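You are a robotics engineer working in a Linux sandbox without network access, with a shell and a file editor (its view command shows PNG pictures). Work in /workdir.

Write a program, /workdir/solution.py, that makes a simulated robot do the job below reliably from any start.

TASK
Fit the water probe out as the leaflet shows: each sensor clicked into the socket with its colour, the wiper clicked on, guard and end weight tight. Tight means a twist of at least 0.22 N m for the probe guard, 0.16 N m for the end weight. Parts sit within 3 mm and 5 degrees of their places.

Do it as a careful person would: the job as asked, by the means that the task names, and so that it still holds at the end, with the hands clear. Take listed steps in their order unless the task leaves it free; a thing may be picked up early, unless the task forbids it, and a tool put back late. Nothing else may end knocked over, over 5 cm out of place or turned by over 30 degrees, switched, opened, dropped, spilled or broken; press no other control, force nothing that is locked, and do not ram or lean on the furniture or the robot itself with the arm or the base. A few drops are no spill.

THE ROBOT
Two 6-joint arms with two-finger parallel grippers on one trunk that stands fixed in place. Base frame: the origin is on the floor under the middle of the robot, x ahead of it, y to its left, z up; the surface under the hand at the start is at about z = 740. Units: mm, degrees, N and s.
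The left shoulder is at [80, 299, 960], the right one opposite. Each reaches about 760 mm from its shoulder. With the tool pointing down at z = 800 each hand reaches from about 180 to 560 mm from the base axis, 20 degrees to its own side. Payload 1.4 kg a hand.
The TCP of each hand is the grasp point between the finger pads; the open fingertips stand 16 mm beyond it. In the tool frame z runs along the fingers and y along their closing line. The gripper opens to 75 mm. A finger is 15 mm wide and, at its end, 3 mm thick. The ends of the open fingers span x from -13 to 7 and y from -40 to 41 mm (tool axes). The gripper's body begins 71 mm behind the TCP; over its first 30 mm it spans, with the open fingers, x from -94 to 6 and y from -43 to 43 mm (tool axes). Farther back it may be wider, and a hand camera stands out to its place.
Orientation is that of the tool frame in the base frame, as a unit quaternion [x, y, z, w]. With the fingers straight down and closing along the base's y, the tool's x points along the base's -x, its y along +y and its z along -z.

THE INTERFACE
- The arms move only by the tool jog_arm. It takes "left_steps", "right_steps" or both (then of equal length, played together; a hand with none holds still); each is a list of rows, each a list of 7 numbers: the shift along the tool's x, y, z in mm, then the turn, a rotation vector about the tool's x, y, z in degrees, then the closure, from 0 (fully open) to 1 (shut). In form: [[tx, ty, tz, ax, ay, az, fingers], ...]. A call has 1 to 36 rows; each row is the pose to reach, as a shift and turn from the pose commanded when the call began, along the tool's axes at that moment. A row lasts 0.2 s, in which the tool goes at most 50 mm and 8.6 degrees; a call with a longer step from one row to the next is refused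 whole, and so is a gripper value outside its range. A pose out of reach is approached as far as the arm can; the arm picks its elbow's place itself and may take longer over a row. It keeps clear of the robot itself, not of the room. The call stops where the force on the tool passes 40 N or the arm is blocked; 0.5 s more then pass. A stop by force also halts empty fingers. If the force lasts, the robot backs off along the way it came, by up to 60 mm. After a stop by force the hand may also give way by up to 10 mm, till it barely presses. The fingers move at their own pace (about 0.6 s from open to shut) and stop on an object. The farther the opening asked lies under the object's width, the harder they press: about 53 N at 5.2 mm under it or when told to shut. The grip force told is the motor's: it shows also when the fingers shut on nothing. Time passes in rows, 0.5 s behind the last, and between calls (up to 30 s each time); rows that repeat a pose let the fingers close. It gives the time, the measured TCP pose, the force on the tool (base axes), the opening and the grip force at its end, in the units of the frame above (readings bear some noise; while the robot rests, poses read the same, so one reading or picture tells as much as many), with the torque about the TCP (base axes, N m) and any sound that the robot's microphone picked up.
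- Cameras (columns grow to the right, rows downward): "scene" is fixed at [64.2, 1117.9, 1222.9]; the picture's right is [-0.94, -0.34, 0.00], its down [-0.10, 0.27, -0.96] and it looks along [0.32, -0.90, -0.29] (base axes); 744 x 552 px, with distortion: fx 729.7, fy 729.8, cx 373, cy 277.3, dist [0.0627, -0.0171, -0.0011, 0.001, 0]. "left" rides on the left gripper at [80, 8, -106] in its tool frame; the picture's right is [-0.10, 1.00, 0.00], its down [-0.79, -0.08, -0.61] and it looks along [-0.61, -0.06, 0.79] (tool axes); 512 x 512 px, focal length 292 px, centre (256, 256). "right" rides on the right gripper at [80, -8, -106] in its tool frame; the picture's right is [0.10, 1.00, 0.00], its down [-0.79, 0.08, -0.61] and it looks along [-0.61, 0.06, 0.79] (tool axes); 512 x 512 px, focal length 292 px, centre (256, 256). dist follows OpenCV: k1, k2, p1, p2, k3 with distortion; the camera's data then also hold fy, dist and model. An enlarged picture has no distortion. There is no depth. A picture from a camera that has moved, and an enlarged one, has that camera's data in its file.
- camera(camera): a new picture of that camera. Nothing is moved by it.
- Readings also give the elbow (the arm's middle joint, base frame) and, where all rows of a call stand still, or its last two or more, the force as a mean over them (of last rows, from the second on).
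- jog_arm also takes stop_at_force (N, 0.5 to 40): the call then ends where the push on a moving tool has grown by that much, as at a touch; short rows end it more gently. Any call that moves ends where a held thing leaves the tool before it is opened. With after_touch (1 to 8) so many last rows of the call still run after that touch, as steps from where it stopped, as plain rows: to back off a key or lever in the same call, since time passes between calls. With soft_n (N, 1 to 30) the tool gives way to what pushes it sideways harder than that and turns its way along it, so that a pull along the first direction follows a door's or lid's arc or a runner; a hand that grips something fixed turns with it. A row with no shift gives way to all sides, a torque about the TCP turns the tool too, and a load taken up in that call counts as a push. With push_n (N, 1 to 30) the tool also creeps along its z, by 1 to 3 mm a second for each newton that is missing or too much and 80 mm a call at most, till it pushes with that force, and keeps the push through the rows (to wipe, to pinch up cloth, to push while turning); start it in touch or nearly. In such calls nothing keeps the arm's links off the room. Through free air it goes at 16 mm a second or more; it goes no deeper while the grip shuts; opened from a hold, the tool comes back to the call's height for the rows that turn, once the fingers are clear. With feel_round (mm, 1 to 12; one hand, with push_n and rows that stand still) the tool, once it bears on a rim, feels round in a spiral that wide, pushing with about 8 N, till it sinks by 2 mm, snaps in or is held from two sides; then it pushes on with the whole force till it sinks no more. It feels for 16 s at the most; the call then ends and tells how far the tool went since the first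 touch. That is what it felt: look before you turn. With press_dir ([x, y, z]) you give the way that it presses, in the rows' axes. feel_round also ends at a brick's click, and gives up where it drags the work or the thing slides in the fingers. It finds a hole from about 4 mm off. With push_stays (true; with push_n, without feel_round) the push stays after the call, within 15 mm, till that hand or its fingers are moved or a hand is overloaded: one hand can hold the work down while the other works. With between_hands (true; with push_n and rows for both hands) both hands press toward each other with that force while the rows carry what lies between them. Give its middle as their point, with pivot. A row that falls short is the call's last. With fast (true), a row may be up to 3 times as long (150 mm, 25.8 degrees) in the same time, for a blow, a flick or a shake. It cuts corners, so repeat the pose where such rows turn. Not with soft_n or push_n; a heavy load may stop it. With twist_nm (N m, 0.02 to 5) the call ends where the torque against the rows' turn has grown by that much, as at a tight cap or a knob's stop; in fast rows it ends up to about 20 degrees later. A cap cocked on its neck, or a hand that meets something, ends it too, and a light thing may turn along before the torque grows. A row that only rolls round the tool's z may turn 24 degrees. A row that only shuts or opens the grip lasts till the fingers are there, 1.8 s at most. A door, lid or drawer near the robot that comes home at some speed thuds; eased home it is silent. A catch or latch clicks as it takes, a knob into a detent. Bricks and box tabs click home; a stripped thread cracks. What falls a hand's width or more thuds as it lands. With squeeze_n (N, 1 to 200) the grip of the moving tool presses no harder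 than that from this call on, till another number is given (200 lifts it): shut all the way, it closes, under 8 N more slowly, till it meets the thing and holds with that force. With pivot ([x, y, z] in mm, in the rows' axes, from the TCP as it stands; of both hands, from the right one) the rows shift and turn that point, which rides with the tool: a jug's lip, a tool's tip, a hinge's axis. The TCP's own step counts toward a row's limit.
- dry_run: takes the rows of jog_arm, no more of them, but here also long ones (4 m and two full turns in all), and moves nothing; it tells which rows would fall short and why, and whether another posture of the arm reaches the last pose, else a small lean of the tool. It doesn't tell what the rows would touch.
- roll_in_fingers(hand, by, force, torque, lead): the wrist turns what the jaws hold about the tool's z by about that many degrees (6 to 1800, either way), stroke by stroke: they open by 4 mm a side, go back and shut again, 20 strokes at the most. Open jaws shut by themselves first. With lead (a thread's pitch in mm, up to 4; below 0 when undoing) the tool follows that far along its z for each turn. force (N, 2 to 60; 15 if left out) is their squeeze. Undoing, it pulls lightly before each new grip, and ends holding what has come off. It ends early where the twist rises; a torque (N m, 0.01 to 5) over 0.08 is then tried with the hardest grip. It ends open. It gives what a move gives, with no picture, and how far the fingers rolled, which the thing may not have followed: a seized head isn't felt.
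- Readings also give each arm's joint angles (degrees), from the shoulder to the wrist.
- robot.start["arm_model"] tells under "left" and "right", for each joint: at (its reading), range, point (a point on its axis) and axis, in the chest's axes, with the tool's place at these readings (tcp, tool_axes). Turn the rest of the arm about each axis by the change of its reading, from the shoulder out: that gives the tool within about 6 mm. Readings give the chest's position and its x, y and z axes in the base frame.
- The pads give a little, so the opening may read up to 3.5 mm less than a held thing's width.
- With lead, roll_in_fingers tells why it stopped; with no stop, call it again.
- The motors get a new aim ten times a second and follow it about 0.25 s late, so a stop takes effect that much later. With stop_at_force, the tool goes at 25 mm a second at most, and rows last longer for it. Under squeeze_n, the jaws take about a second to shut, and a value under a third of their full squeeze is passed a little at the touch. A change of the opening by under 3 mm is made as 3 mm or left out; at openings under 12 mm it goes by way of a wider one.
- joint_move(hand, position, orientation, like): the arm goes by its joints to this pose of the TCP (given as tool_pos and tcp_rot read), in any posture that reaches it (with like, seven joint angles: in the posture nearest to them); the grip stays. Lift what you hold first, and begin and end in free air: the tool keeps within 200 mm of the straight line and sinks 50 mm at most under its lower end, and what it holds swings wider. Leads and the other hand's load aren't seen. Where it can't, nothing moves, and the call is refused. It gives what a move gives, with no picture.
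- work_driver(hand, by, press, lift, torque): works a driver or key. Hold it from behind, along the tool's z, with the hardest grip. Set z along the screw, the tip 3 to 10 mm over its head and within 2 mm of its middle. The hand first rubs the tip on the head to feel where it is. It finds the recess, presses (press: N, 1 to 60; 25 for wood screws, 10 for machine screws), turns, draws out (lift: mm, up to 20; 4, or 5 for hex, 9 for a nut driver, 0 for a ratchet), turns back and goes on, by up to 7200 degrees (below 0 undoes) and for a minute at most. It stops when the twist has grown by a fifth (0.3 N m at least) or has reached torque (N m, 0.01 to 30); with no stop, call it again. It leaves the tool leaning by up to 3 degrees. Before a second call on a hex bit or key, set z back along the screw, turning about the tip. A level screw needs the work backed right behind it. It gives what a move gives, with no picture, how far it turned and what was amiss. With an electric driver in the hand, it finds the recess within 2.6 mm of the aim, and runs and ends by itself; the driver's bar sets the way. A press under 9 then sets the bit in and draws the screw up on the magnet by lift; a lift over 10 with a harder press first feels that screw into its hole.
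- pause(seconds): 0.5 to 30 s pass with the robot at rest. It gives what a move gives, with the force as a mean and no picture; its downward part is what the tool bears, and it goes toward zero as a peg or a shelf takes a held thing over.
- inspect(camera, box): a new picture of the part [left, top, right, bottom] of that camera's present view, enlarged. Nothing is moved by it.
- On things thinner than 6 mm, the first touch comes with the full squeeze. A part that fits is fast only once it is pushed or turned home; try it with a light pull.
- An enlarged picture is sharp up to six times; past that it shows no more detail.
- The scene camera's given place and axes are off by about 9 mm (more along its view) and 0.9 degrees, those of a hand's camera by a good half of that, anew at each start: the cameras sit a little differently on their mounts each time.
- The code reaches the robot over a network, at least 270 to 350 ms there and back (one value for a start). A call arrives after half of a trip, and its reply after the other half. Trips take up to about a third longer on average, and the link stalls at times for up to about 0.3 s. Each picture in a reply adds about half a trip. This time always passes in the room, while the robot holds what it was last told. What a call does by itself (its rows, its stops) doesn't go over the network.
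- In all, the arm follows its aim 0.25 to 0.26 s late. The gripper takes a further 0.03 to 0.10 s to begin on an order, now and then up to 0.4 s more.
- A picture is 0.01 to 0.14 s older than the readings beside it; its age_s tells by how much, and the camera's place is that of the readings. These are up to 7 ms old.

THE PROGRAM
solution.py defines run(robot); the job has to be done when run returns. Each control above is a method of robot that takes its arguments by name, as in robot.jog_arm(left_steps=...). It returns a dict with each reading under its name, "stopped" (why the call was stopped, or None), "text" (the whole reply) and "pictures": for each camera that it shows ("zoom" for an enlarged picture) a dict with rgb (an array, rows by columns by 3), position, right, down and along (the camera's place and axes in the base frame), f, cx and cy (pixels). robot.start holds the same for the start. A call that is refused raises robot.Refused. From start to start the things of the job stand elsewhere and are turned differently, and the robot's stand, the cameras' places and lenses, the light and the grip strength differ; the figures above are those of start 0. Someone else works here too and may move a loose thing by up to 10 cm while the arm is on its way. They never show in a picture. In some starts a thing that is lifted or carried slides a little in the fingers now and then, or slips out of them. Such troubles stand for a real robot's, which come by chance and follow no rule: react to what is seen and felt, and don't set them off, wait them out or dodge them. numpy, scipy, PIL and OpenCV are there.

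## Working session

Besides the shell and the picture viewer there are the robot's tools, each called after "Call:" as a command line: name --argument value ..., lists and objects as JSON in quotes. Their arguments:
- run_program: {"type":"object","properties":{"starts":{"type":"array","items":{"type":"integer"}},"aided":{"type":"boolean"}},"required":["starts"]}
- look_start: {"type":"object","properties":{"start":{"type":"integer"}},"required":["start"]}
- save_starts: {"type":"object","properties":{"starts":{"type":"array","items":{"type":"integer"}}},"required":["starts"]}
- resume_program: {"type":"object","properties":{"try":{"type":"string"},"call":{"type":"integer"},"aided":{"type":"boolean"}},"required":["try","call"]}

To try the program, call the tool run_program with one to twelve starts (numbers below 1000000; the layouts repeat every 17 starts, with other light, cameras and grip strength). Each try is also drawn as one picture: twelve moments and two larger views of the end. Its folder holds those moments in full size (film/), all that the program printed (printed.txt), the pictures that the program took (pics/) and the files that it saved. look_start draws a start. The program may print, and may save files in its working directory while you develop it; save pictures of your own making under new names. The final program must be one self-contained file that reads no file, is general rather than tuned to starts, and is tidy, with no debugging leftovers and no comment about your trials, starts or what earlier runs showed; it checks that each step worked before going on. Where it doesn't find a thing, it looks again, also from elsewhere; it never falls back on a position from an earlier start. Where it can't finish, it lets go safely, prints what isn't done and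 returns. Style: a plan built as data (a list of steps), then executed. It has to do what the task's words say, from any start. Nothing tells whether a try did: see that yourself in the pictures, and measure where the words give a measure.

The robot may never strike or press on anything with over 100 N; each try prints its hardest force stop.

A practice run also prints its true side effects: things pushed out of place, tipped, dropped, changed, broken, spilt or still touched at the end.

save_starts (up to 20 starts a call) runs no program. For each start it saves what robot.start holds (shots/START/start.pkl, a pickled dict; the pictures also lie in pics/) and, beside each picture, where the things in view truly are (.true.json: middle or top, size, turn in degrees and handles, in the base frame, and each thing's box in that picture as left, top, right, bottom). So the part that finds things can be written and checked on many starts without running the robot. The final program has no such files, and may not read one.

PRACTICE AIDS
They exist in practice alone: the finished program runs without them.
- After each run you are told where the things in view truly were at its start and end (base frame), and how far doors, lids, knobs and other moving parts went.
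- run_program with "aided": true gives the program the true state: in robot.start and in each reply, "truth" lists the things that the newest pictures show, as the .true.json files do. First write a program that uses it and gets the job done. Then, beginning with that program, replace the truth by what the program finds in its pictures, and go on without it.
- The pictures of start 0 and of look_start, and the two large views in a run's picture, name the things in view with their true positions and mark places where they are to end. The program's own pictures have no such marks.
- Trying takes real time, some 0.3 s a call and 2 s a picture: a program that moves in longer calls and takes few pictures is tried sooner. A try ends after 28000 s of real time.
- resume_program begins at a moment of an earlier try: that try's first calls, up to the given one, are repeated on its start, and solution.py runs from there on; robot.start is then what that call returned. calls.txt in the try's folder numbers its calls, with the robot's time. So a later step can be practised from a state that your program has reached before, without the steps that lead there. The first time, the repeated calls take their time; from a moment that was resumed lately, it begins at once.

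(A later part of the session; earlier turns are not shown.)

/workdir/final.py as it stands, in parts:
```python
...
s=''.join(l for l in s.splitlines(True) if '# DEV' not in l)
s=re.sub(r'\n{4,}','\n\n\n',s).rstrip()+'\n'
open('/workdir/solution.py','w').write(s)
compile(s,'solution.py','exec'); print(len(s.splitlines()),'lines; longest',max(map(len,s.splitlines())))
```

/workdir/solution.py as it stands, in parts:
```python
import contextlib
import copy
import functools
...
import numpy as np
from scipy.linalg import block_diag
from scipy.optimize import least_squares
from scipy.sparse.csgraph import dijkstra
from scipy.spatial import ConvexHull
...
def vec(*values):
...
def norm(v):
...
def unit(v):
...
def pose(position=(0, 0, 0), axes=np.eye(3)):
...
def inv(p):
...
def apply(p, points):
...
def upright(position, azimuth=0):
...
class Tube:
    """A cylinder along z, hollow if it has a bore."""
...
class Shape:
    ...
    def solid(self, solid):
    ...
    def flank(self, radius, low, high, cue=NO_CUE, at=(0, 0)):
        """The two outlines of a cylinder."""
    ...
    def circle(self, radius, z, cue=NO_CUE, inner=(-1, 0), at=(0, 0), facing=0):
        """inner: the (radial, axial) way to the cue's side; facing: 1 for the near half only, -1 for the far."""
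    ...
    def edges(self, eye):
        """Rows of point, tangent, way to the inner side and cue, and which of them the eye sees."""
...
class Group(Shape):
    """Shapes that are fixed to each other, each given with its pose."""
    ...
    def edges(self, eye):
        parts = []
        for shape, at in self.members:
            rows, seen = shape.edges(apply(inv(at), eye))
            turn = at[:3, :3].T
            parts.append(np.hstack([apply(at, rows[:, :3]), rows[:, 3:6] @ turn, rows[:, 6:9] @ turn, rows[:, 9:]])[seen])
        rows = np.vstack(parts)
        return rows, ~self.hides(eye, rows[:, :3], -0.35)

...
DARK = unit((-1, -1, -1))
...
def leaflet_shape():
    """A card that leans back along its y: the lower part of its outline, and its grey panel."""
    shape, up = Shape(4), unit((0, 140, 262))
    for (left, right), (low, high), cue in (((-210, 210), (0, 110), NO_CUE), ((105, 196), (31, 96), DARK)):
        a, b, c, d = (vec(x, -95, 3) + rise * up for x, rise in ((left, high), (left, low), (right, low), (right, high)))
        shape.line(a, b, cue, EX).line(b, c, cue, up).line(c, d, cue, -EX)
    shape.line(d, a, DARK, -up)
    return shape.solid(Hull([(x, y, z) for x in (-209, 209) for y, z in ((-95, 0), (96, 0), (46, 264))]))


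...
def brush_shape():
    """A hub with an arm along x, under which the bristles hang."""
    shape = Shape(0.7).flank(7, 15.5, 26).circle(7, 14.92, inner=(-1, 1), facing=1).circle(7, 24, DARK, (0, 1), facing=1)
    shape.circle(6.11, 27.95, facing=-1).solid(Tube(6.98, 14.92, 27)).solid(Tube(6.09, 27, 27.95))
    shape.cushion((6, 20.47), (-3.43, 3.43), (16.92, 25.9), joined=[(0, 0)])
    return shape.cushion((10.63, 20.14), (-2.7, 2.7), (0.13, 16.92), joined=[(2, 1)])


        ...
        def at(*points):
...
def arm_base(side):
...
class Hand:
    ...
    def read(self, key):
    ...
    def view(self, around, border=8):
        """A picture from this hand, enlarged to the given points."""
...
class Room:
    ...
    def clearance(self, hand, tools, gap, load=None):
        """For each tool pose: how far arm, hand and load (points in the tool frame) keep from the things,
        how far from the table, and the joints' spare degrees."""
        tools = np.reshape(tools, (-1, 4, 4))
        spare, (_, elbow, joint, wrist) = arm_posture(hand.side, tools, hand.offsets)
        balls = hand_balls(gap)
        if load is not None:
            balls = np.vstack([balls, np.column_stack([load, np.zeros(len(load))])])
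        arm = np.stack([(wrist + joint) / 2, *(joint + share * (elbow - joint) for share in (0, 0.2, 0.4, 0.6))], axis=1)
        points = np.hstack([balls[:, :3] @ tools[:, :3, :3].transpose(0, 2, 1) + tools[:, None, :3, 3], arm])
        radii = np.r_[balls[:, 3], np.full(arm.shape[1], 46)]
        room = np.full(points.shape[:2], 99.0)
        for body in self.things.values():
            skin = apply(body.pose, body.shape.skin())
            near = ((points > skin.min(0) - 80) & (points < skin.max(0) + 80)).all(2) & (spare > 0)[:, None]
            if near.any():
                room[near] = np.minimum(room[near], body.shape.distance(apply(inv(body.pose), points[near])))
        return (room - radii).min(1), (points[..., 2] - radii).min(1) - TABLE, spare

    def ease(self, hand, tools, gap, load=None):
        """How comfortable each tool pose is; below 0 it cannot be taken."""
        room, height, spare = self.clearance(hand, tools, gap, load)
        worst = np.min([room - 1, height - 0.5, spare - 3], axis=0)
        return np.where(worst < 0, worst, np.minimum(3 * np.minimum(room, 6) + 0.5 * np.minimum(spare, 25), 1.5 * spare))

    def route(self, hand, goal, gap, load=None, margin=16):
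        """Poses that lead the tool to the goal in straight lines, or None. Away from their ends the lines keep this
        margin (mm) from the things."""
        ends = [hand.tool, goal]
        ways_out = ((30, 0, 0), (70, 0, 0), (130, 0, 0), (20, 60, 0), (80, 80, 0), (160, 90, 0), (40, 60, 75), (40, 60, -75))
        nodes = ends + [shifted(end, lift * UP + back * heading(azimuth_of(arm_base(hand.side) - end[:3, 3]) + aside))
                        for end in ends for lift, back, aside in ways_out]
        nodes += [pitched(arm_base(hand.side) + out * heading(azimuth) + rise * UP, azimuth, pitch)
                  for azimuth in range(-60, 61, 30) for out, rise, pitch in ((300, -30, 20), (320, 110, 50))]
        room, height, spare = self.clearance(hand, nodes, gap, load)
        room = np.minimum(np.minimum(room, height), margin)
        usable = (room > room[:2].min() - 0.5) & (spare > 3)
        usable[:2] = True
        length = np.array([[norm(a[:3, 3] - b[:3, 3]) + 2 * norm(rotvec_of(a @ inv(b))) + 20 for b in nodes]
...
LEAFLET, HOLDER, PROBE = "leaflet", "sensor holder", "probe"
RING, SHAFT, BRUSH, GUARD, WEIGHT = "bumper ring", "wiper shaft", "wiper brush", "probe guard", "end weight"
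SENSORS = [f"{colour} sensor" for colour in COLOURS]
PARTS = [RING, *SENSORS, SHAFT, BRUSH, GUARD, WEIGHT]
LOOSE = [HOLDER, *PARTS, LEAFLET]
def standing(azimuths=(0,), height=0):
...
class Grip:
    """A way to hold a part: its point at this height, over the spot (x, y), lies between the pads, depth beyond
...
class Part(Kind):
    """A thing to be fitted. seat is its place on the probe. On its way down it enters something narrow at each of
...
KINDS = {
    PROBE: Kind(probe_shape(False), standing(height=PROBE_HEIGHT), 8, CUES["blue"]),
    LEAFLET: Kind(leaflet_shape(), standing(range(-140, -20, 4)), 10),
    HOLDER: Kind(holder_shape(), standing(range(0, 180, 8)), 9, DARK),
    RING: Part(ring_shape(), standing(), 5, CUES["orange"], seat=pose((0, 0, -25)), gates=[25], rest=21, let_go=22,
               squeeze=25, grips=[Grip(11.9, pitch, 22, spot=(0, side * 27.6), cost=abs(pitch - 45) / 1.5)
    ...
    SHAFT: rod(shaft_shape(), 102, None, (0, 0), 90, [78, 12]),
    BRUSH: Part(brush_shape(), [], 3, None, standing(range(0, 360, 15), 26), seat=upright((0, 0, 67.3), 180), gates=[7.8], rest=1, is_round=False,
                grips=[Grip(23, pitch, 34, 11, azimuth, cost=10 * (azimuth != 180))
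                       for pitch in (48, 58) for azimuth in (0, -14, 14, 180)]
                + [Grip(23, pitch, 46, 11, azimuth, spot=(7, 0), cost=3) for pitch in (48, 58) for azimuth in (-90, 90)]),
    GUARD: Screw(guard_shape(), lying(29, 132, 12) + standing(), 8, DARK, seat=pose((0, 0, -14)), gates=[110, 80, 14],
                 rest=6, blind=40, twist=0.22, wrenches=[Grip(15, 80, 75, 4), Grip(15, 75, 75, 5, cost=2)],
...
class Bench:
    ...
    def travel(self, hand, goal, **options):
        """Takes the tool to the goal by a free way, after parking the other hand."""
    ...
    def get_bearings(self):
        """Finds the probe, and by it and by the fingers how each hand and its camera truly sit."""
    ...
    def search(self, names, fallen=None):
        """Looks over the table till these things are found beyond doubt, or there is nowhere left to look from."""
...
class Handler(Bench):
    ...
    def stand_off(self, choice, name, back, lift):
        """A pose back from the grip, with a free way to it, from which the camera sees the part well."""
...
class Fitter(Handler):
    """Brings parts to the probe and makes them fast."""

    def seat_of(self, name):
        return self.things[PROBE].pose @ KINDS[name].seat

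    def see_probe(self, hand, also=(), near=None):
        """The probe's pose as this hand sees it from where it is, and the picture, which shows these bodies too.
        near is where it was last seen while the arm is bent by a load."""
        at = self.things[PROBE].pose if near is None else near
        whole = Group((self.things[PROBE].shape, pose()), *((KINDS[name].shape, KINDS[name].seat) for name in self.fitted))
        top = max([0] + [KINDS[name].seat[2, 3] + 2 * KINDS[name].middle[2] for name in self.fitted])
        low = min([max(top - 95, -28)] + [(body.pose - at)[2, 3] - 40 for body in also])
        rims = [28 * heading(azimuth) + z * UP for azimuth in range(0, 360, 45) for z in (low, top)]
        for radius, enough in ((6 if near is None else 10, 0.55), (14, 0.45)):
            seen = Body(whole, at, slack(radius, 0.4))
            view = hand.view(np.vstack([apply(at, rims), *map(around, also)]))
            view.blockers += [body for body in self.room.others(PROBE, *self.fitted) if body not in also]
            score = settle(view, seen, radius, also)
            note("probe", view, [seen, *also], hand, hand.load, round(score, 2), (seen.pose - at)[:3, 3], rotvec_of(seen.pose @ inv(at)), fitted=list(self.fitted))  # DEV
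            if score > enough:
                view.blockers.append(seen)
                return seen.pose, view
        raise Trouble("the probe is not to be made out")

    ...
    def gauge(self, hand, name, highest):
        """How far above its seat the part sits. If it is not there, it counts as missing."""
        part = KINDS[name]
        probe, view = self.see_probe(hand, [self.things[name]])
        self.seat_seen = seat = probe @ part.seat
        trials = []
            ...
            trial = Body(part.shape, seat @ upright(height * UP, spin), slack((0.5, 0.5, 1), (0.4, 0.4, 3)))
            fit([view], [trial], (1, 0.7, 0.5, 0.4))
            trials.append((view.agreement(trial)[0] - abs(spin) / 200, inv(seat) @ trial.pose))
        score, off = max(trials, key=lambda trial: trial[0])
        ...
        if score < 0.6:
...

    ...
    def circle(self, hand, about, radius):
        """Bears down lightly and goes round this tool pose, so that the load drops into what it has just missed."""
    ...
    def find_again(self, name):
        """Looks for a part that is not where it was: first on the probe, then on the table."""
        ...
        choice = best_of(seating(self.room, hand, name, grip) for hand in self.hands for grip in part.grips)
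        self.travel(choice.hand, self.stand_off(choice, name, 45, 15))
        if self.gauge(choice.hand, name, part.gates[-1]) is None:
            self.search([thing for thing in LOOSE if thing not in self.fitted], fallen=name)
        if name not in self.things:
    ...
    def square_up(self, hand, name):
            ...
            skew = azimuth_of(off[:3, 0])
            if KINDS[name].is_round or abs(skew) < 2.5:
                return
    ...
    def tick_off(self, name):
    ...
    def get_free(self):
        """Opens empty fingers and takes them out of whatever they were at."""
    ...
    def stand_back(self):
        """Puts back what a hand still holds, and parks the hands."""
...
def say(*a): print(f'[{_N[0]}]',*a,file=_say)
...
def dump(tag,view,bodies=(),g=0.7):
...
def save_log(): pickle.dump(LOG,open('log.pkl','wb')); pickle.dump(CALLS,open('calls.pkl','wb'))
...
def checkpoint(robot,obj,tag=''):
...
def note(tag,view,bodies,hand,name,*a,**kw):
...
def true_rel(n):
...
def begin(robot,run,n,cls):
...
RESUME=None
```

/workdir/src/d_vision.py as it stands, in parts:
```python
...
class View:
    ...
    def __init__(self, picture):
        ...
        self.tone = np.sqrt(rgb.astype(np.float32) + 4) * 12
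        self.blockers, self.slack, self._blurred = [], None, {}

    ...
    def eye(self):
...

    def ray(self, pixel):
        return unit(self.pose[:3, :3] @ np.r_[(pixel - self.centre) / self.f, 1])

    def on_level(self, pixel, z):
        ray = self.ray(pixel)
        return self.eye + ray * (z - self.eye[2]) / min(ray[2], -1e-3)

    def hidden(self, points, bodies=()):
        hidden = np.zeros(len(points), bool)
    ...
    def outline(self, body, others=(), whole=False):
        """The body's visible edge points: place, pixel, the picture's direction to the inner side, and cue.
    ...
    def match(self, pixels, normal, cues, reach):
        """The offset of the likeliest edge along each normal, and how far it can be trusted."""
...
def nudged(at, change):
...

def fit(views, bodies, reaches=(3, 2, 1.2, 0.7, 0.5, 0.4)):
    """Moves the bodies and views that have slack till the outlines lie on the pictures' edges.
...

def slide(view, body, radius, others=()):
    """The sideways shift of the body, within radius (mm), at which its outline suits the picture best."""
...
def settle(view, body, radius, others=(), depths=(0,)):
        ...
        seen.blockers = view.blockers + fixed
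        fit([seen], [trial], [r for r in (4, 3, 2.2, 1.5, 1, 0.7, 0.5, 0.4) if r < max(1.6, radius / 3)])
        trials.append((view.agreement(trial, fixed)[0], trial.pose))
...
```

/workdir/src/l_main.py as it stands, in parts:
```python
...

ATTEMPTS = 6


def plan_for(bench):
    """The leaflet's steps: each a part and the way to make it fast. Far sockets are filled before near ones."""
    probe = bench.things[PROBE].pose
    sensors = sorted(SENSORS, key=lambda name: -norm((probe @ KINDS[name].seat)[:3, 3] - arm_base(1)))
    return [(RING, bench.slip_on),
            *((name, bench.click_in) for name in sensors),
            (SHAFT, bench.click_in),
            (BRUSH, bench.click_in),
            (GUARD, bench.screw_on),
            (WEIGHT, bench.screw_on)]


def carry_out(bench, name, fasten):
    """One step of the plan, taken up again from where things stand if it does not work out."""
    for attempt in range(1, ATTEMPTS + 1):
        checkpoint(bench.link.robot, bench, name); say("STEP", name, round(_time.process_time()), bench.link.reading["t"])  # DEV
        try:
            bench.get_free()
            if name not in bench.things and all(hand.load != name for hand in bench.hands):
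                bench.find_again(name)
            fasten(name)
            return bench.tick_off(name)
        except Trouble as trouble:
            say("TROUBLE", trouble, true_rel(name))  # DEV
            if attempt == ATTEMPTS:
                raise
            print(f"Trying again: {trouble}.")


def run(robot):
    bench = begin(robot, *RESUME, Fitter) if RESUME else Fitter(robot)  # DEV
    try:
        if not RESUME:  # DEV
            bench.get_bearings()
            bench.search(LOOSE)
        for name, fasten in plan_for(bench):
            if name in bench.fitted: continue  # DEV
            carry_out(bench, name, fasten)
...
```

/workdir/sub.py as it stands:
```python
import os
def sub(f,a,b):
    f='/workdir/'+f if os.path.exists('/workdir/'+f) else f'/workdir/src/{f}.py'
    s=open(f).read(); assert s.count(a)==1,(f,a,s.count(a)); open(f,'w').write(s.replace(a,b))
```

```bash
cd /workdir && cat > tidy1.py <<'EOF'
from sub import sub
sub('a_geom','import contextlib\n','''"""Fits out the water probe as its leaflet shows: bumper ring, four sensors, wiper shaft, brush, guard and end weight.

Every thing is found and measured by fitting the outline of its shape to pictures from the hands' cameras. The fixed
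probe serves as the landmark by which the soft arms learn how they truly stand. The plan is at the end of the file.
"""

import collections
import contextlib
''')
sub('a_geom','from scipy.linalg import block_diag\nfrom scipy.optimize import least_squares\n','')
sub('d_vision','''    def ray(self, pixel):
        return unit(self.pose[:3, :3] @ np.r_[(pixel - self.centre) / self.f, 1])

    def on_level(self, pixel, z):
        ray = self.ray(pixel)
        return self.eye + ray * (z - self.eye[2]) / min(ray[2], -1e-3)

''','')
sub('d_vision','self.blockers, self.slack, self._blurred = [], None, {}','self.blockers, self._blurred = [], {}')
s=open('src/d_vision.py').read()
a=s.index('def fit(views'); b=s.index('def slide(')
s=s[:a]+'''def fit(view, body, reaches):
    """Moves the body, within its slack, till its outline lies on the picture's edges.
    Each round looks for edges within the next reach (mm)."""
    prior, moved = np.linalg.inv(body.slack), np.zeros(6)
    for reach in reaches:
        points, pixels, normal, cues = view.outline(body)
        if len(points) < 4:
            return
        depth = view.depth(points)
        span = max(2.0, reach * view.f / np.median(depth))
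        offsets, trust = view.match(pixels, normal, cues, span)
        slant = -(normal * (pixels - view.centre)).sum(1) / view.f
        pull = np.column_stack([normal, slant]) @ view.pose[:3, :3].T * (view.f / depth)[:, None]
        rows = np.hstack([pull, np.radians(np.cross(points - body.pose[:3, 3], pull))])
        change = np.zeros(6)
        for width in (1.0, 0.6, 0.35, 0.25, 0.2):
            weight = trust / (1 + ((offsets - rows @ change) / (width * span)) ** 2) ** 2 / (0.4 * span) ** 2
            weighted = rows.T * weight
            change = np.linalg.solve(prior + weighted @ rows, weighted @ offsets - prior @ moved)
        moved += change
        body.pose = nudged(body.pose, change)


'''+s[b:]
open('src/d_vision.py','w').write(s)
sub('d_vision','fit([seen], [trial], [r for','fit(seen, trial, [r for')
sub('k_fit','fit([view], [trial], (1,','fit(view, trial, (1,')
sub('k_fit','abs(skew) < 2.5','abs(skew) < 2')
EOF
python3 tidy1.py && python3 final.py && cat > lint.py <<'EOF'
import ast,collections,re
s=open('/workdir/solution.py').read(); t=ast.parse(s)
uses=collections.Counter()
for n in ast.walk(t):
    if isinstance(n,ast.Name) and isinstance(n.ctx,ast.Load): uses[n.id]+=1
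    if isinstance(n,ast.Attribute) and isinstance(n.ctx,ast.Load): uses[n.attr]+=1
for n in ast.walk(t):
    if isinstance(n,(ast.FunctionDef,ast.ClassDef)) and not uses[n.name] and not n.name.startswith('__'): print('unused def',n.name)
    if isinstance(n,(ast.Import,ast.ImportFrom)):
        for a in n.names:
            if not uses[(a.asname or a.name)]: print('unused import',a.name)
    if isinstance(n,ast.Attribute) and isinstance(n.ctx,ast.Store) and not uses[n.attr]: print('unused attr',n.attr)
    if isinstance(n,ast.FunctionDef):
        ld={m.id for m in ast.walk(n) if isinstance(m,ast.Name) and isinstance(m.ctx,ast.Load)}
        for m in ast.walk(n):
            if isinstance(m,ast.Name) and isinstance(m.ctx,ast.Store) and m.id not in ld and m.id!='_': print('unused local',n.name,m.id)
        for a in n.args.args+n.args.kwonlyargs:
            if a.arg not in ld and a.arg!='self': print('unused arg',n.name,a.arg)
for n in t.body:
    if isinstance(n,ast.Assign):
        for m in ast.walk(n):
            if isinstance(m,ast.Name) and isinstance(m.ctx,ast.Store) and not uses[m.id]: print('unused const',m.id)
for i,l in enumerate(s.splitlines(),1):
    if len(l)>120: print('long',i,len(l),l.strip()[:60])
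    if l.rstrip()!=l: print('trailing',i)
for w in ('say(','note(','dump(','truth','DEV','RESUME','pickle','open('): 
    if w in s: print('leftover',w)
EOF
python3 lint.py
```

```text
1932 lines; longest 146
unused import collections
unused def run
long 302 122 parts.append(np.hstack([apply(at, rows[:, :3]), rows[:, 3:6]
long 342 121 a, b, c, d = (vec(x, -95, 3) + rise * up for x, rise in ((le
long 371 121 shape = Shape(0.7).flank(7, 15.5, 26).circle(7, 14.92, inner
long 970 121 arm = np.stack([(wrist + joint) / 2, *(joint + share * (elbo
long 985 121 return np.where(worst < 0, worst, np.minimum(3 * np.minimum(
long 991 125 ways_out = ((30, 0, 0), (70, 0, 0), (130, 0, 0), (20, 60, 0)
long 1100 146 BRUSH: Part(brush_shape(), [], 3, None, standing(range(0, 36
long 1103 122 + [Grip(23, pitch, 46, 11, azimuth, spot=(7, 0), cost=3) for
long 1591 123 whole = Group((self.things[PROBE].shape, pose()), *((KINDS[n
```

```bash
cd /workdir && cat > tidy2.py <<'EOF'
from sub import sub
sub('b_shapes','''            turn = at[:3, :3].T
            parts.append(np.hstack([apply(at, rows[:, :3]), rows[:, 3:6] @ turn, rows[:, 6:9] @ turn, rows[:, 9:]])[seen])
''','''            rows, turn = rows[seen], at[:3, :3].T
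            parts.append(np.hstack([apply(at, rows[:, :3]), rows[:, 3:6] @ turn, rows[:, 6:9] @ turn, rows[:, 9:]]))
''')
sub('c_parts','''        a, b, c, d = (vec(x, -95, 3) + rise * up for x, rise in ((left, high), (left, low), (right, low), (right, high)))
''','''        corners = (left, high), (left, low), (right, low), (right, high)
        a, b, c, d = (vec(x, -95, 3) + rise * up for x, rise in corners)
''')
sub('c_parts','''    shape = Shape(0.7).flank(7, 15.5, 26).circle(7, 14.92, inner=(-1, 1), facing=1).circle(7, 24, DARK, (0, 1), facing=1)
    shape.circle(6.11, 27.95, facing=-1).solid(Tube(6.98, 14.92, 27)).solid(Tube(6.09, 27, 27.95))
''','''    shape = Shape(0.7).flank(7, 15.5, 26).circle(7, 14.92, inner=(-1, 1), facing=1)
    shape.circle(7, 24, DARK, (0, 1), facing=1).circle(6.11, 27.95, facing=-1)
    shape.solid(Tube(6.98, 14.92, 27)).solid(Tube(6.09, 27, 27.95))
''')
sub('f_room','''        arm = np.stack([(wrist + joint) / 2, *(joint + share * (elbow - joint) for share in (0, 0.2, 0.4, 0.6))], axis=1)
''','''        forearm = [joint + share * (elbow - joint) for share in (0, 0.2, 0.4, 0.6)]
        arm = np.stack([(wrist + joint) / 2, *forearm], axis=1)
''')
sub('f_room','''        return np.where(worst < 0, worst, np.minimum(3 * np.minimum(room, 6) + 0.5 * np.minimum(spare, 25), 1.5 * spare))
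''','''        comfort = np.minimum(3 * np.minimum(room, 6) + 0.5 * np.minimum(spare, 25), 1.5 * spare)
        return np.where(worst < 0, worst, comfort)
''')
sub('f_room','''        ways_out = ((30, 0, 0), (70, 0, 0), (130, 0, 0), (20, 60, 0), (80, 80, 0), (160, 90, 0), (40, 60, 75), (40, 60, -75))
''','''        ways_out = [(30, 0, 0), (70, 0, 0), (130, 0, 0), (20, 60, 0), (80, 80, 0), (160, 90, 0),
                    (40, 60, 75), (40, 60, -75)]
''')
sub('g_kit','''    BRUSH: Part(brush_shape(), [], 3, None, standing(range(0, 360, 15), 26), seat=upright((0, 0, 67.3), 180), gates=[7.8], rest=1, is_round=False,
''','''    BRUSH: Part(brush_shape(), [], 3, None, standing(range(0, 360, 15), 26), seat=upright((0, 0, 67.3), 180),
                gates=[7.8], rest=1, is_round=False,
''')
sub('g_kit','''                + [Grip(23, pitch, 46, 11, azimuth, spot=(7, 0), cost=3) for pitch in (48, 58) for azimuth in (-90, 90)]),
''','''                + [Grip(23, pitch, 46, 11, azimuth, spot=(7, 0), cost=3)
                   for pitch in (48, 58) for azimuth in (-90, 90)]),
''')
sub('k_fit','''        whole = Group((self.things[PROBE].shape, pose()), *((KINDS[name].shape, KINDS[name].seat) for name in self.fitted))
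        top = max([0] + [KINDS[name].seat[2, 3] + 2 * KINDS[name].middle[2] for name in self.fitted])
''','''        fitted = [KINDS[name] for name in self.fitted]
        whole = Group((self.things[PROBE].shape, pose()), *((part.shape, part.seat) for part in fitted))
        top = max([0] + [part.seat[2, 3] + 2 * part.middle[2] for part in fitted])
''')
sub('k_fit','''    """Brings parts to the probe and makes them fast."""

''','''    """Brings parts to the probe and makes them fast. seat_seen is where the last gauging saw the part's seat."""

    seat_seen = None

''')
sub('k_fit','''        self.travel(choice.hand, self.stand_off(choice, name, 45, 15))
        if self.gauge(choice.hand, name, part.gates[-1]) is None:
''','''        if choice:
            self.travel(choice.hand, self.stand_off(choice, name, 45, 15))
        if not choice or self.gauge(choice.hand, name, part.gates[-1]) is None:
''')
s=open('src/l_main.py').read()
a=s.index('ATTEMPTS = 6'); 
s=s[:a]+'''ATTEMPTS = 6
Step = collections.namedtuple("Step", "part action")


def make_plan(probe):
    """The leaflet's steps, for the probe at this pose. Far sockets are filled before near ones."""
    sensors = sorted(SENSORS, key=lambda name: -norm((probe @ KINDS[name].seat)[:3, 3] - arm_base(1)))
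    return [Step(RING, Fitter.slip_on),
            *(Step(sensor, Fitter.click_in) for sensor in sensors),
            Step(SHAFT, Fitter.click_in),
            Step(BRUSH, Fitter.click_in),
            Step(GUARD, Fitter.screw_on),
            Step(WEIGHT, Fitter.screw_on)]


def carry_out(bench, step):
    """Does one step of the plan, taking it up again from where things stand if its checks fail."""
    for attempt in range(1, ATTEMPTS + 1):
        checkpoint(bench.link.robot, bench, step.part); say("STEP", step.part, round(_time.process_time()), bench.link.reading["t"])  # DEV
        try:
            bench.get_free()
            if step.part not in bench.things and all(hand.load != step.part for hand in bench.hands):
                bench.find_again(step.part)
            step.action(bench, step.part)
            return bench.tick_off(step.part)
        except Trouble as trouble:
            say("TROUBLE", trouble, true_rel(step.part))  # DEV
            if attempt == ATTEMPTS:
                raise
            print(f"Trying again: {trouble}.")


def run(robot):
    bench = begin(robot, *RESUME, Fitter) if RESUME else Fitter(robot)  # DEV
    try:
        if not RESUME:  # DEV
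            bench.get_bearings()
            bench.search(LOOSE)
        for step in make_plan(bench.things[PROBE].pose):
            if step.part in bench.fitted: continue  # DEV
            carry_out(bench, step)
    except (Trouble, robot.Refused) as trouble:
        print(f"Stopped: {trouble}.")
    except Exception: say(traceback.format_exc()[-900:]); print("CRASH")  # DEV
    bench.stand_back()
    left = [name for name in PARTS if name not in bench.fitted]
    print(f"Not done: {', '.join(left)}." if left else "The probe is fitted out.")
    save_log()  # DEV
'''
open('src/l_main.py','w').write(s)
f=open('final.py').read()
f=f.replace("s=re.sub(r'\\n{4,}'","s=re.sub(r'\\n+(# -{20,})',r'\\n\\n\\n\\1',s)\ns=re.sub(r'\\n{4,}'")
open('final.py','w').write(f)
EOF
python3 tidy2.py && python3 final.py && python3 lint.py && head -30 solution.py && tail -48 solution.py
```

```text
1946 lines; longest 120
unused def run
"""Fits out the water probe as its leaflet shows: bumper ring, four sensors, wiper shaft, brush, guard and end weight.

Every thing is found and measured by fitting the outline of its shape to pictures from the hands' cameras. The fixed
probe serves as the landmark by which the soft arms learn how they truly stand. The plan is at the end of the file.
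"""

import collections
import contextlib
import copy
import functools
import itertools

import cv2
import numpy as np
from scipy.sparse.csgraph import dijkstra
from scipy.spatial import ConvexHull
from scipy.spatial.transform import Rotation


# ------------------------------------------------------------------ geometry
# A pose is a 4 x 4 matrix; lengths are in mm and angles in degrees.

EX, EY, UP = np.eye(3)


def vec(*values):
    return np.array(values, float)


def norm(v):
            with contextlib.suppress(Trouble):
                self.drive(hand, lookout(hand, 50))


# ------------------------------------------------------------------ the job

ATTEMPTS = 6
Step = collections.namedtuple("Step", "part action")


def make_plan(probe):
    """The leaflet's steps, for the probe at this pose. Far sockets are filled before near ones."""
    sensors = sorted(SENSORS, key=lambda name: -norm((probe @ KINDS[name].seat)[:3, 3] - arm_base(1)))
    return [Step(RING, Fitter.slip_on),
            *(Step(sensor, Fitter.click_in) for sensor in sensors),
            Step(SHAFT, Fitter.click_in),
            Step(BRUSH, Fitter.click_in),
            Step(GUARD, Fitter.screw_on),
            Step(WEIGHT, Fitter.screw_on)]


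def carry_out(bench, step):
    """Does one step of the plan, taking it up again from where things stand if its checks fail."""
    for attempt in range(1, ATTEMPTS + 1):
        try:
            bench.get_free()
            if step.part not in bench.things and all(hand.load != step.part for hand in bench.hands):
                bench.find_again(step.part)
            step.action(bench, step.part)
            return bench.tick_off(step.part)
        except Trouble as trouble:
            if attempt == ATTEMPTS:
                raise
            print(f"Trying again: {trouble}.")


def run(robot):
    bench = Fitter(robot)
    try:
        bench.get_bearings()
        bench.search(LOOSE)
        for step in make_plan(bench.things[PROBE].pose):
            carry_out(bench, step)
    except (Trouble, robot.Refused) as trouble:
        print(f"Stopped: {trouble}.")
    bench.stand_back()
    left = [name for name in PARTS if name not in bench.fitted]
    print(f"Not done: {', '.join(left)}." if left else "The probe is fitted out.")
```

Call:
run_program --starts '[57,58,59,60,61,62,63,64,65,66]' --aided false

```text
start 57: the program ran to its end; ended at 644 s after 377 calls; force stops 0; side effects: none; picture: runs/063_start57/film.png
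truly, at the start (base frame, mm): bumper ring middle [664.0, 9.0, 745.0], turned 36.0 degrees; green oxygen sensor middle [432.0, 258.0, 783.0], turned -77.0 degrees; blue acidity sensor middle [440.0, 223.0, 783.0], turned -77.0 degrees; yellow turbidity sensor middle [448.0, 188.0, 783.0], turned -77.0 degrees; red conductivity sensor middle [456.0, 153.0, 783.0], turned -77.0 degrees; wiper shaft middle [464.0, 117.0, 795.0], turned -77.0 degrees; wiper brush middle [474.0, 72.0, 780.0], turned -77.0 degrees; probe guard middle [489.0, -191.0, 769.0], turned -167.0 degrees; end weight middle [525.0, -362.0, 750.0], turned -115.0 degrees; sensor holder middle [453.0, 166.0, 765.0], turned -77.0 degrees
truly, at the end (base frame, mm): bumper ring middle [560.0, -40.0, 834.0], turned 12.0 degrees; green oxygen sensor middle [432.0, 258.0, 783.0], turned -77.0 degrees; blue acidity sensor middle [440.0, 223.0, 783.0], turned -77.0 degrees; yellow turbidity sensor middle [448.0, 188.0, 783.0], turned -77.0 degrees; red conductivity sensor middle [456.0, 153.0, 783.0], turned -77.0 degrees; wiper shaft middle [464.0, 117.0, 795.0], turned -77.0 degrees; wiper brush middle [474.0, 72.0, 780.0], turned -77.0 degrees; probe guard middle [489.0, -191.0, 769.0], turned -167.0 degrees; end weight middle [525.0, -362.0, 750.0], turned -115.0 degrees; silicone bung middle [520.0, 515.0, 753.0], turned -90.0 degrees
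Trying again: the bumper ring is not on the probe.
Trying again: the bumper ring is nowhere to be seen.
Trying again: the bumper ring is nowhere to be seen.
Trying again: the bumper ring is nowhere to be seen.
Trying again: the bumper ring is nowhere to be seen.
Stopped: the bumper ring is nowhere to be seen.
Not done: bumper ring, blue sensor, red sensor, green sensor, yellow sensor, wiper shaft, wiper brush, probe guard, end weight.

start 58: the program ran to its end; ended at 941 s after 540 calls; force stops 0; side effects: none; picture: runs/063_start58/film.png
truly, at the start (base frame, mm): bumper ring middle [423.0, -287.0, 745.0], turned 90.0 degrees; green oxygen sensor middle [511.0, 294.0, 783.0], turned -108.0 degrees; blue acidity sensor middle [500.0, 260.0, 783.0], turned -108.0 degrees; yellow turbidity sensor middle [488.0, 226.0, 783.0], turned -108.0 degrees; red conductivity sensor middle [477.0, 192.0, 783.0], turned -108.0 degrees; wiper shaft middle [466.0, 157.0, 795.0], turned -108.0 degrees; wiper brush middle [451.0, 113.0, 780.0], turned -108.0 degrees; probe guard middle [592.0, -256.0, 769.0], turned 77.0 degrees; end weight middle [380.0, -189.0, 750.0], turned -82.0 degrees; silicone bung middle [470.0, 565.0, 753.0], turned -90.0 degrees; funnel lid middle [535.0, 505.0, 753.0], turned -90.0 degrees; filter funnel middle [540.0, 625.0, 779.0], turned -90.0 degrees; sensor holder middle [481.0, 205.0, 765.0], turned -108.0 degrees; suction flask middle [505.0, 748.0, 795.0], turned -90.0 degrees
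truly, at the end (base frame, mm): bumper ring middle [510.0, 10.0, 830.0], turned 125.0 degrees; green oxygen sensor middle [522.0, -2.0, 877.0], turned -142.0 degrees; blue acidity sensor middle [498.0, 22.0, 877.0], turned -150.0 degrees; yellow turbidity sensor middle [522.0, 22.0, 877.0], turned -174.0 degrees; red conductivity sensor middle [498.0, -2.0, 877.0], turned -113.0 degrees; wiper shaft middle [510.0, 10.0, 889.0], turned -87.0 degrees; wiper brush middle [510.0, 3.0, 931.0], turned -90.0 degrees; probe guard middle [510.0, 10.0, 902.0], turned -146.0 degrees; end weight middle [510.0, 10.0, 971.0], turned -58.0 degrees; silicone bung middle [470.0, 565.0, 753.0], turned -90.0 degrees
The probe is fitted out.

start 59: the program ran to its end; ended at 1022 s after 598 calls; force stops 0; side effects: none; picture: runs/063_start59/film.png
truly, at the start (base frame, mm): bumper ring middle [401.0, 19.0, 745.0], turned -25.0 degrees; green oxygen sensor middle [421.0, 316.0, 783.0], turned -94.0 degrees; blue acidity sensor middle [419.0, 280.0, 783.0], turned -94.0 degrees; yellow turbidity sensor middle [416.0, 244.0, 783.0], turned -94.0 degrees; red conductivity sensor middle [414.0, 208.0, 783.0], turned -94.0 degrees; wiper shaft middle [411.0, 172.0, 795.0], turned -94.0 degrees; wiper brush middle [408.0, 126.0, 780.0], turned -94.0 degrees; probe guard middle [360.0, -226.0, 769.0], turned 165.0 degrees; end weight middle [560.0, -245.0, 750.0], turned 71.0 degrees; sensor holder middle [415.0, 222.0, 765.0], turned -94.0 degrees; probe leaflet middle [704.0, 75.0, 873.0], turned -84.0 degrees
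truly, at the end (base frame, mm): bumper ring middle [511.0, 10.0, 830.0], turned -38.0 degrees; green oxygen sensor middle [522.0, -2.0, 877.0], turned -136.0 degrees; blue acidity sensor middle [498.0, 21.0, 877.0], turned -94.0 degrees; yellow turbidity sensor middle [522.0, 21.0, 877.0], turned -153.0 degrees; red conductivity sensor middle [498.0, -2.0, 877.0], turned -97.0 degrees; wiper shaft middle [510.0, 10.0, 889.0], turned -74.0 degrees; wiper brush middle [510.0, 3.0, 931.0], turned -92.0 degrees; probe guard middle [510.0, 10.0, 902.0], turned -156.0 degrees; end weight middle [510.0, 10.0, 971.0], turned 99.0 degrees; silicone bung middle [470.0, 565.0, 753.0], turned -90.0 degrees
The probe is fitted out.

start 60: the program ran to its end; ended at 992 s after 618 calls; force stops 0; side effects: none; picture: runs/063_start60/film.png
truly, at the start (base frame, mm): bumper ring middle [387.0, -39.0, 745.0], turned 122.0 degrees; green oxygen sensor middle [452.0, 284.0, 783.0], turned -129.0 degrees; blue acidity sensor middle [429.0, 256.0, 783.0], turned -129.0 degrees; yellow turbidity sensor middle [407.0, 228.0, 783.0], turned -129.0 degrees; red conductivity sensor middle [384.0, 200.0, 783.0], turned -129.0 degrees; wiper shaft middle [361.0, 172.0, 795.0], turned -129.0 degrees; wiper brush middle [332.0, 136.0, 780.0], turned -129.0 degrees; probe guard middle [550.0, -159.0, 769.0], turned -170.0 degrees; end weight middle [622.0, 64.0, 750.0], turned 3.0 degrees; sensor holder middle [393.0, 211.0, 765.0], turned -129.0 degrees
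truly, at the end (base frame, mm): bumper ring middle [510.0, 110.0, 830.0], turned 138.0 degrees; green oxygen sensor middle [522.0, 98.0, 877.0], turned -155.0 degrees; blue acidity sensor middle [498.0, 121.0, 877.0], turned -169.0 degrees; yellow turbidity sensor middle [522.0, 121.0, 877.0], turned 167.0 degrees; red conductivity sensor middle [498.0, 98.0, 877.0], turned -127.0 degrees; wiper shaft middle [510.0, 110.0, 889.0], turned -101.0 degrees; wiper brush middle [510.0, 103.0, 931.0], turned -89.0 degrees; probe guard middle [510.0, 110.0, 902.0], turned -132.0 degrees; end weight middle [510.0, 110.0, 971.0], turned -12.0 degrees; sensor holder middle [393.0, 211.0, 765.0], turned -129.0 degrees
The probe is fitted out.

start 61: the program ran to its end; ended at 1347 s after 777 calls; force stops 0; side effects: none; picture: runs/063_start61/film.png
truly, at the start (base frame, mm): bumper ring middle [528.0, 7.0, 745.0], turned 142.0 degrees; green oxygen sensor middle [302.0, 602.0, 783.0], turned -67.0 degrees; blue acidity sensor middle [316.0, 569.0, 783.0], turned -67.0 degrees; yellow turbidity sensor middle [330.0, 536.0, 783.0], turned -67.0 degrees; red conductivity sensor middle [344.0, 502.0, 783.0], turned -67.0 degrees; wiper shaft middle [357.0, 469.0, 795.0], turned -67.0 degrees; wiper brush middle [376.0, 426.0, 780.0], turned -67.0 degrees; probe guard middle [556.0, 227.0, 769.0], turned -156.0 degrees; end weight middle [512.0, 433.0, 750.0], turned -138.0 degrees; sensor holder middle [338.0, 515.0, 765.0], turned -67.0 degrees
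truly, at the end (base frame, mm): bumper ring middle [425.0, 297.0, 830.0], turned 173.0 degrees; green oxygen sensor middle [441.0, 297.0, 877.0], turned -122.0 degrees; blue acidity sensor middle [408.0, 297.0, 877.0], turned -122.0 degrees; yellow turbidity sensor middle [424.0, 314.0, 877.0], turned -135.0 degrees; red conductivity sensor middle [424.0, 280.0, 877.0], turned -82.0 degrees; wiper shaft middle [424.0, 297.0, 889.0], turned -146.0 degrees; wiper brush middle [429.0, 292.0, 931.0], turned -46.0 degrees; probe guard middle [424.0, 297.0, 902.0], turned -151.0 degrees; end weight middle [424.0, 297.0, 971.0], turned -164.0 degrees; sensor holder middle [338.0, 515.0, 765.0], turned -67.0 degrees; funnel lid middle [92.0, 665.0, 753.0], turned -45.0 degrees; silicone bung middle [4.0, 661.0, 753.0], turned -45.0 degrees
Trying again: the probe guard is not where it was.
Trying again: the probe guard slipped out of the fingers.
The probe is fitted out.

start 62: the program ran to its end; ended at 1017 s after 622 calls; force stops 0; side effects: none; picture: runs/063_start62/film.png
truly, at the start (base frame, mm): bumper ring middle [686.0, -13.0, 745.0], turned 112.0 degrees; green oxygen sensor middle [550.0, 301.0, 783.0], turned -123.0 degrees; blue acidity sensor middle [530.0, 270.0, 783.0], turned -123.0 degrees; yellow turbidity sensor middle [510.0, 240.0, 783.0], turned -123.0 degrees; red conductivity sensor middle [491.0, 210.0, 783.0], turned -123.0 degrees; wiper shaft middle [471.0, 180.0, 795.0], turned -123.0 degrees; wiper brush middle [445.0, 141.0, 780.0], turned -123.0 degrees; probe guard middle [526.0, -207.0, 769.0], turned 173.0 degrees; end weight middle [421.0, -316.0, 750.0], turned -10.0 degrees; silicone bung middle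 [520.0, 515.0, 753.0], turned -90.0 degrees; filter funnel middle [590.0, 575.0, 779.0], turned -90.0 degrees; funnel lid middle [585.0, 455.0, 753.0], turned -90.0 degrees; sensor holder middle [498.0, 222.0, 765.0], turned -123.0 degrees; suction flask middle [555.0, 698.0, 795.0], turned -90.0 degrees
truly, at the end (base frame, mm): bumper ring middle [560.0, -40.0, 830.0], turned 95.0 degrees; green oxygen sensor middle [572.0, -52.0, 877.0], turned -153.0 degrees; blue acidity sensor middle [548.0, -28.0, 877.0], turned -163.0 degrees; yellow turbidity sensor middle [572.0, -28.0, 877.0], turned 178.0 degrees; red conductivity sensor middle [548.0, -52.0, 877.0], turned -124.0 degrees; wiper shaft middle [560.0, -40.0, 889.0], turned -167.0 degrees; wiper brush middle [560.0, -47.0, 931.0], turned -90.0 degrees; probe guard middle [560.0, -40.0, 902.0], turned -159.0 degrees; end weight middle [560.0, -40.0, 971.0], turned 25.0 degrees
The probe is fitted out.

start 63: the program ran to its end; ended at 959 s after 550 calls; force stops 0; side effects: none; picture: runs/063_start63/film.png
truly, at the start (base frame, mm): bumper ring middle [451.0, -437.0, 745.0], turned -137.0 degrees; green oxygen sensor middle [459.0, 266.0, 783.0], turned -92.0 degrees; blue acidity sensor middle [458.0, 230.0, 783.0], turned -92.0 degrees; yellow turbidity sensor middle [457.0, 194.0, 783.0], turned -92.0 degrees; red conductivity sensor middle [455.0, 158.0, 783.0], turned -92.0 degrees; wiper shaft middle [454.0, 122.0, 795.0], turned -92.0 degrees; wiper brush middle [452.0, 75.0, 780.0], turned -92.0 degrees; probe guard middle [602.0, -227.0, 769.0], turned 50.0 degrees; end weight middle [447.0, -314.0, 750.0], turned -51.0 degrees; silicone bung middle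 [520.0, 515.0, 753.0], turned -90.0 degrees; funnel lid middle [585.0, 455.0, 753.0], turned -90.0 degrees; sensor holder middle [456.0, 172.0, 765.0], turned -92.0 degrees; filter funnel middle [590.0, 575.0, 779.0], turned -90.0 degrees; suction flask middle [555.0, 697.0, 795.0], turned -90.0 degrees
truly, at the end (base frame, mm): bumper ring middle [560.0, -41.0, 830.0], turned -81.0 degrees; green oxygen sensor middle [572.0, -52.0, 877.0], turned -121.0 degrees; blue acidity sensor middle [548.0, -29.0, 877.0], turned -122.0 degrees; yellow turbidity sensor middle [572.0, -29.0, 877.0], turned -147.0 degrees; red conductivity sensor middle [548.0, -52.0, 877.0], turned -92.0 degrees; wiper shaft middle [560.0, -40.0, 889.0], turned -134.0 degrees; wiper brush middle [560.0, -47.0, 931.0], turned -91.0 degrees; probe guard middle [560.0, -40.0, 902.0], turned -95.0 degrees; end weight middle [560.0, -40.0, 971.0], turned -26.0 degrees
The probe is fitted out.

start 64: the program ran to its end; ended at 1064 s after 622 calls; force stops 1, the hardest at 46 N; side effects: none; picture: runs/063_start64/film.png
truly, at the start (base frame, mm): bumper ring middle [342.0, 104.0, 745.0], turned -58.0 degrees; green oxygen sensor middle [490.0, 345.0, 783.0], turned -86.0 degrees; blue acidity sensor middle [492.0, 309.0, 783.0], turned -86.0 degrees; yellow turbidity sensor middle [495.0, 273.0, 783.0], turned -86.0 degrees; red conductivity sensor middle [497.0, 237.0, 783.0], turned -86.0 degrees; wiper shaft middle [499.0, 201.0, 795.0], turned -86.0 degrees; wiper brush middle [503.0, 155.0, 780.0], turned -86.0 degrees; probe guard middle [601.0, -195.0, 769.0], turned 76.0 degrees; end weight middle [623.0, -9.0, 750.0], turned -38.0 degrees; silicone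 bung middle [470.0, 615.0, 753.0], turned -90.0 degrees; funnel lid middle [535.0, 555.0, 753.0], turned -90.0 degrees
truly, at the end (base frame, mm): bumper ring middle [510.0, 60.0, 830.0], turned -66.0 degrees; green oxygen sensor middle [522.0, 48.0, 877.0], turned -121.0 degrees; blue acidity sensor middle [498.0, 72.0, 877.0], turned -122.0 degrees; yellow turbidity sensor middle [522.0, 72.0, 877.0], turned -155.0 degrees; red conductivity sensor middle [498.0, 48.0, 877.0], turned -95.0 degrees; wiper shaft middle [510.0, 60.0, 889.0], turned -77.0 degrees; wiper brush middle [510.0, 53.0, 931.0], turned -91.0 degrees; probe guard middle [510.0, 60.0, 902.0], turned -170.0 degrees; end weight middle [510.0, 60.0, 971.0], turned -24.0 degrees
Trying again: the blue sensor has not clicked in.
The probe is fitted out.

start 65: the program ran to its end; ended at 1074 s after 819 calls; force stops 29, the hardest at 45 N; side effects: none; picture: runs/063_start65/film.png
truly, at the start (base frame, mm): bumper ring middle [624.0, 99.0, 745.0], turned -109.0 degrees; green oxygen sensor middle [327.0, 582.0, 783.0], turned -45.0 degrees; blue acidity sensor middle [353.0, 556.0, 783.0], turned -45.0 degrees; yellow turbidity sensor middle [378.0, 531.0, 783.0], turned -45.0 degrees; red conductivity sensor middle [404.0, 505.0, 783.0], turned -45.0 degrees; wiper shaft middle [429.0, 480.0, 795.0], turned -45.0 degrees; wiper brush middle [462.0, 447.0, 780.0], turned -45.0 degrees; probe guard middle [568.0, 272.0, 769.0], turned 107.0 degrees; end weight middle [318.0, 211.0, 750.0], turned 52.0 degrees; sensor holder middle [394.0, 515.0, 765.0], turned -45.0 degrees; probe leaflet middle [626.0, 589.0, 873.0], turned -34.0 degrees; funnel lid middle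 [92.0, 735.0, 753.0], turned -45.0 degrees
truly, at the end (base frame, mm): bumper ring middle [424.0, 367.0, 830.0], turned -73.0 degrees; green oxygen sensor middle [331.0, 586.0, 783.0], turned -31.0 degrees; blue acidity sensor middle [441.0, 368.0, 877.0], turned -72.0 degrees; yellow turbidity sensor middle [424.0, 351.0, 877.0], turned -54.0 degrees; red conductivity sensor middle [424.0, 384.0, 877.0], turned -99.0 degrees; wiper shaft middle [430.0, 482.0, 795.0], turned -47.0 degrees; wiper brush middle [463.0, 448.0, 780.0], turned -46.0 degrees; probe guard middle [568.0, 272.0, 769.0], turned 107.0 degrees; end weight middle [318.0, 211.0, 750.0], turned 52.0 degrees; sensor holder middle [396.0, 518.0, 765.0], turned -47.0 degrees; funnel lid middle [92.0, 735.0, 753.0], turned -45.0 degrees; probe leaflet middle [626.0, 589.0, 873.0], turned -34.0 degrees; silicone bung middle [4.0, 732.0, 753.0], turned -45.0 degrees; filter funnel middle [11.0, 824.0, 779.0], turned -45.0 degrees
Trying again: the green sensor has not clicked in.
Trying again: the green sensor has not clicked in.
Trying again: the green sensor has not clicked in.
Trying again: the green sensor has not clicked in.
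Trying again: the green sensor has not clicked in.
Stopped: the green sensor has not clicked in.
Not done: green sensor, wiper shaft, wiper brush, probe guard, end weight.

start 66: the program ran to its end; ended at 841 s after 439 calls; force stops 0; side effects: none; picture: runs/063_start66/film.png
truly, at the start (base frame, mm): bumper ring middle [580.0, -181.0, 745.0], turned -71.0 degrees; green oxygen sensor middle [436.0, 372.0, 783.0], turned -59.0 degrees; blue acidity sensor middle [455.0, 341.0, 783.0], turned -59.0 degrees; yellow turbidity sensor middle [474.0, 310.0, 783.0], turned -59.0 degrees; red conductivity sensor middle [493.0, 279.0, 783.0], turned -59.0 degrees; wiper shaft middle [511.0, 249.0, 795.0], turned -59.0 degrees; wiper brush middle [536.0, 209.0, 780.0], turned -59.0 degrees; probe guard middle [611.0, -53.0, 769.0], turned 21.0 degrees; end weight middle [371.0, -285.0, 750.0], turned -47.0 degrees; silicone bung middle [520.0, 615.0, 753.0], turned -90.0 degrees; sensor holder middle [485.0, 291.0, 765.0], turned -59.0 degrees; funnel lid middle [585.0, 555.0, 753.0], turned -90.0 degrees
truly, at the end (base frame, mm): bumper ring middle [560.0, 60.0, 834.0], turned -45.0 degrees; green oxygen sensor middle [436.0, 372.0, 783.0], turned -59.0 degrees; blue acidity sensor middle [455.0, 341.0, 783.0], turned -59.0 degrees; yellow turbidity sensor middle [474.0, 310.0, 783.0], turned -59.0 degrees; red conductivity sensor middle [493.0, 279.0, 783.0], turned -59.0 degrees; wiper shaft middle [511.0, 249.0, 795.0], turned -59.0 degrees; wiper brush middle [536.0, 209.0, 780.0], turned -59.0 degrees; probe guard middle [611.0, -53.0, 769.0], turned 21.0 degrees; end weight middle [371.0, -285.0, 750.0], turned -47.0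 degrees
Trying again: the bumper ring is not on the probe.
Trying again: the bumper ring is nowhere to be seen.
Trying again: the bumper ring is nowhere to be seen.
Trying again: the bumper ring is nowhere to be seen.
Trying again: the bumper ring is nowhere to be seen.
Stopped: the bumper ring is nowhere to be seen.
Not done: bumper ring, blue sensor, red sensor, green sensor, yellow sensor, wiper shaft, wiper brush, probe guard, end weight.
```

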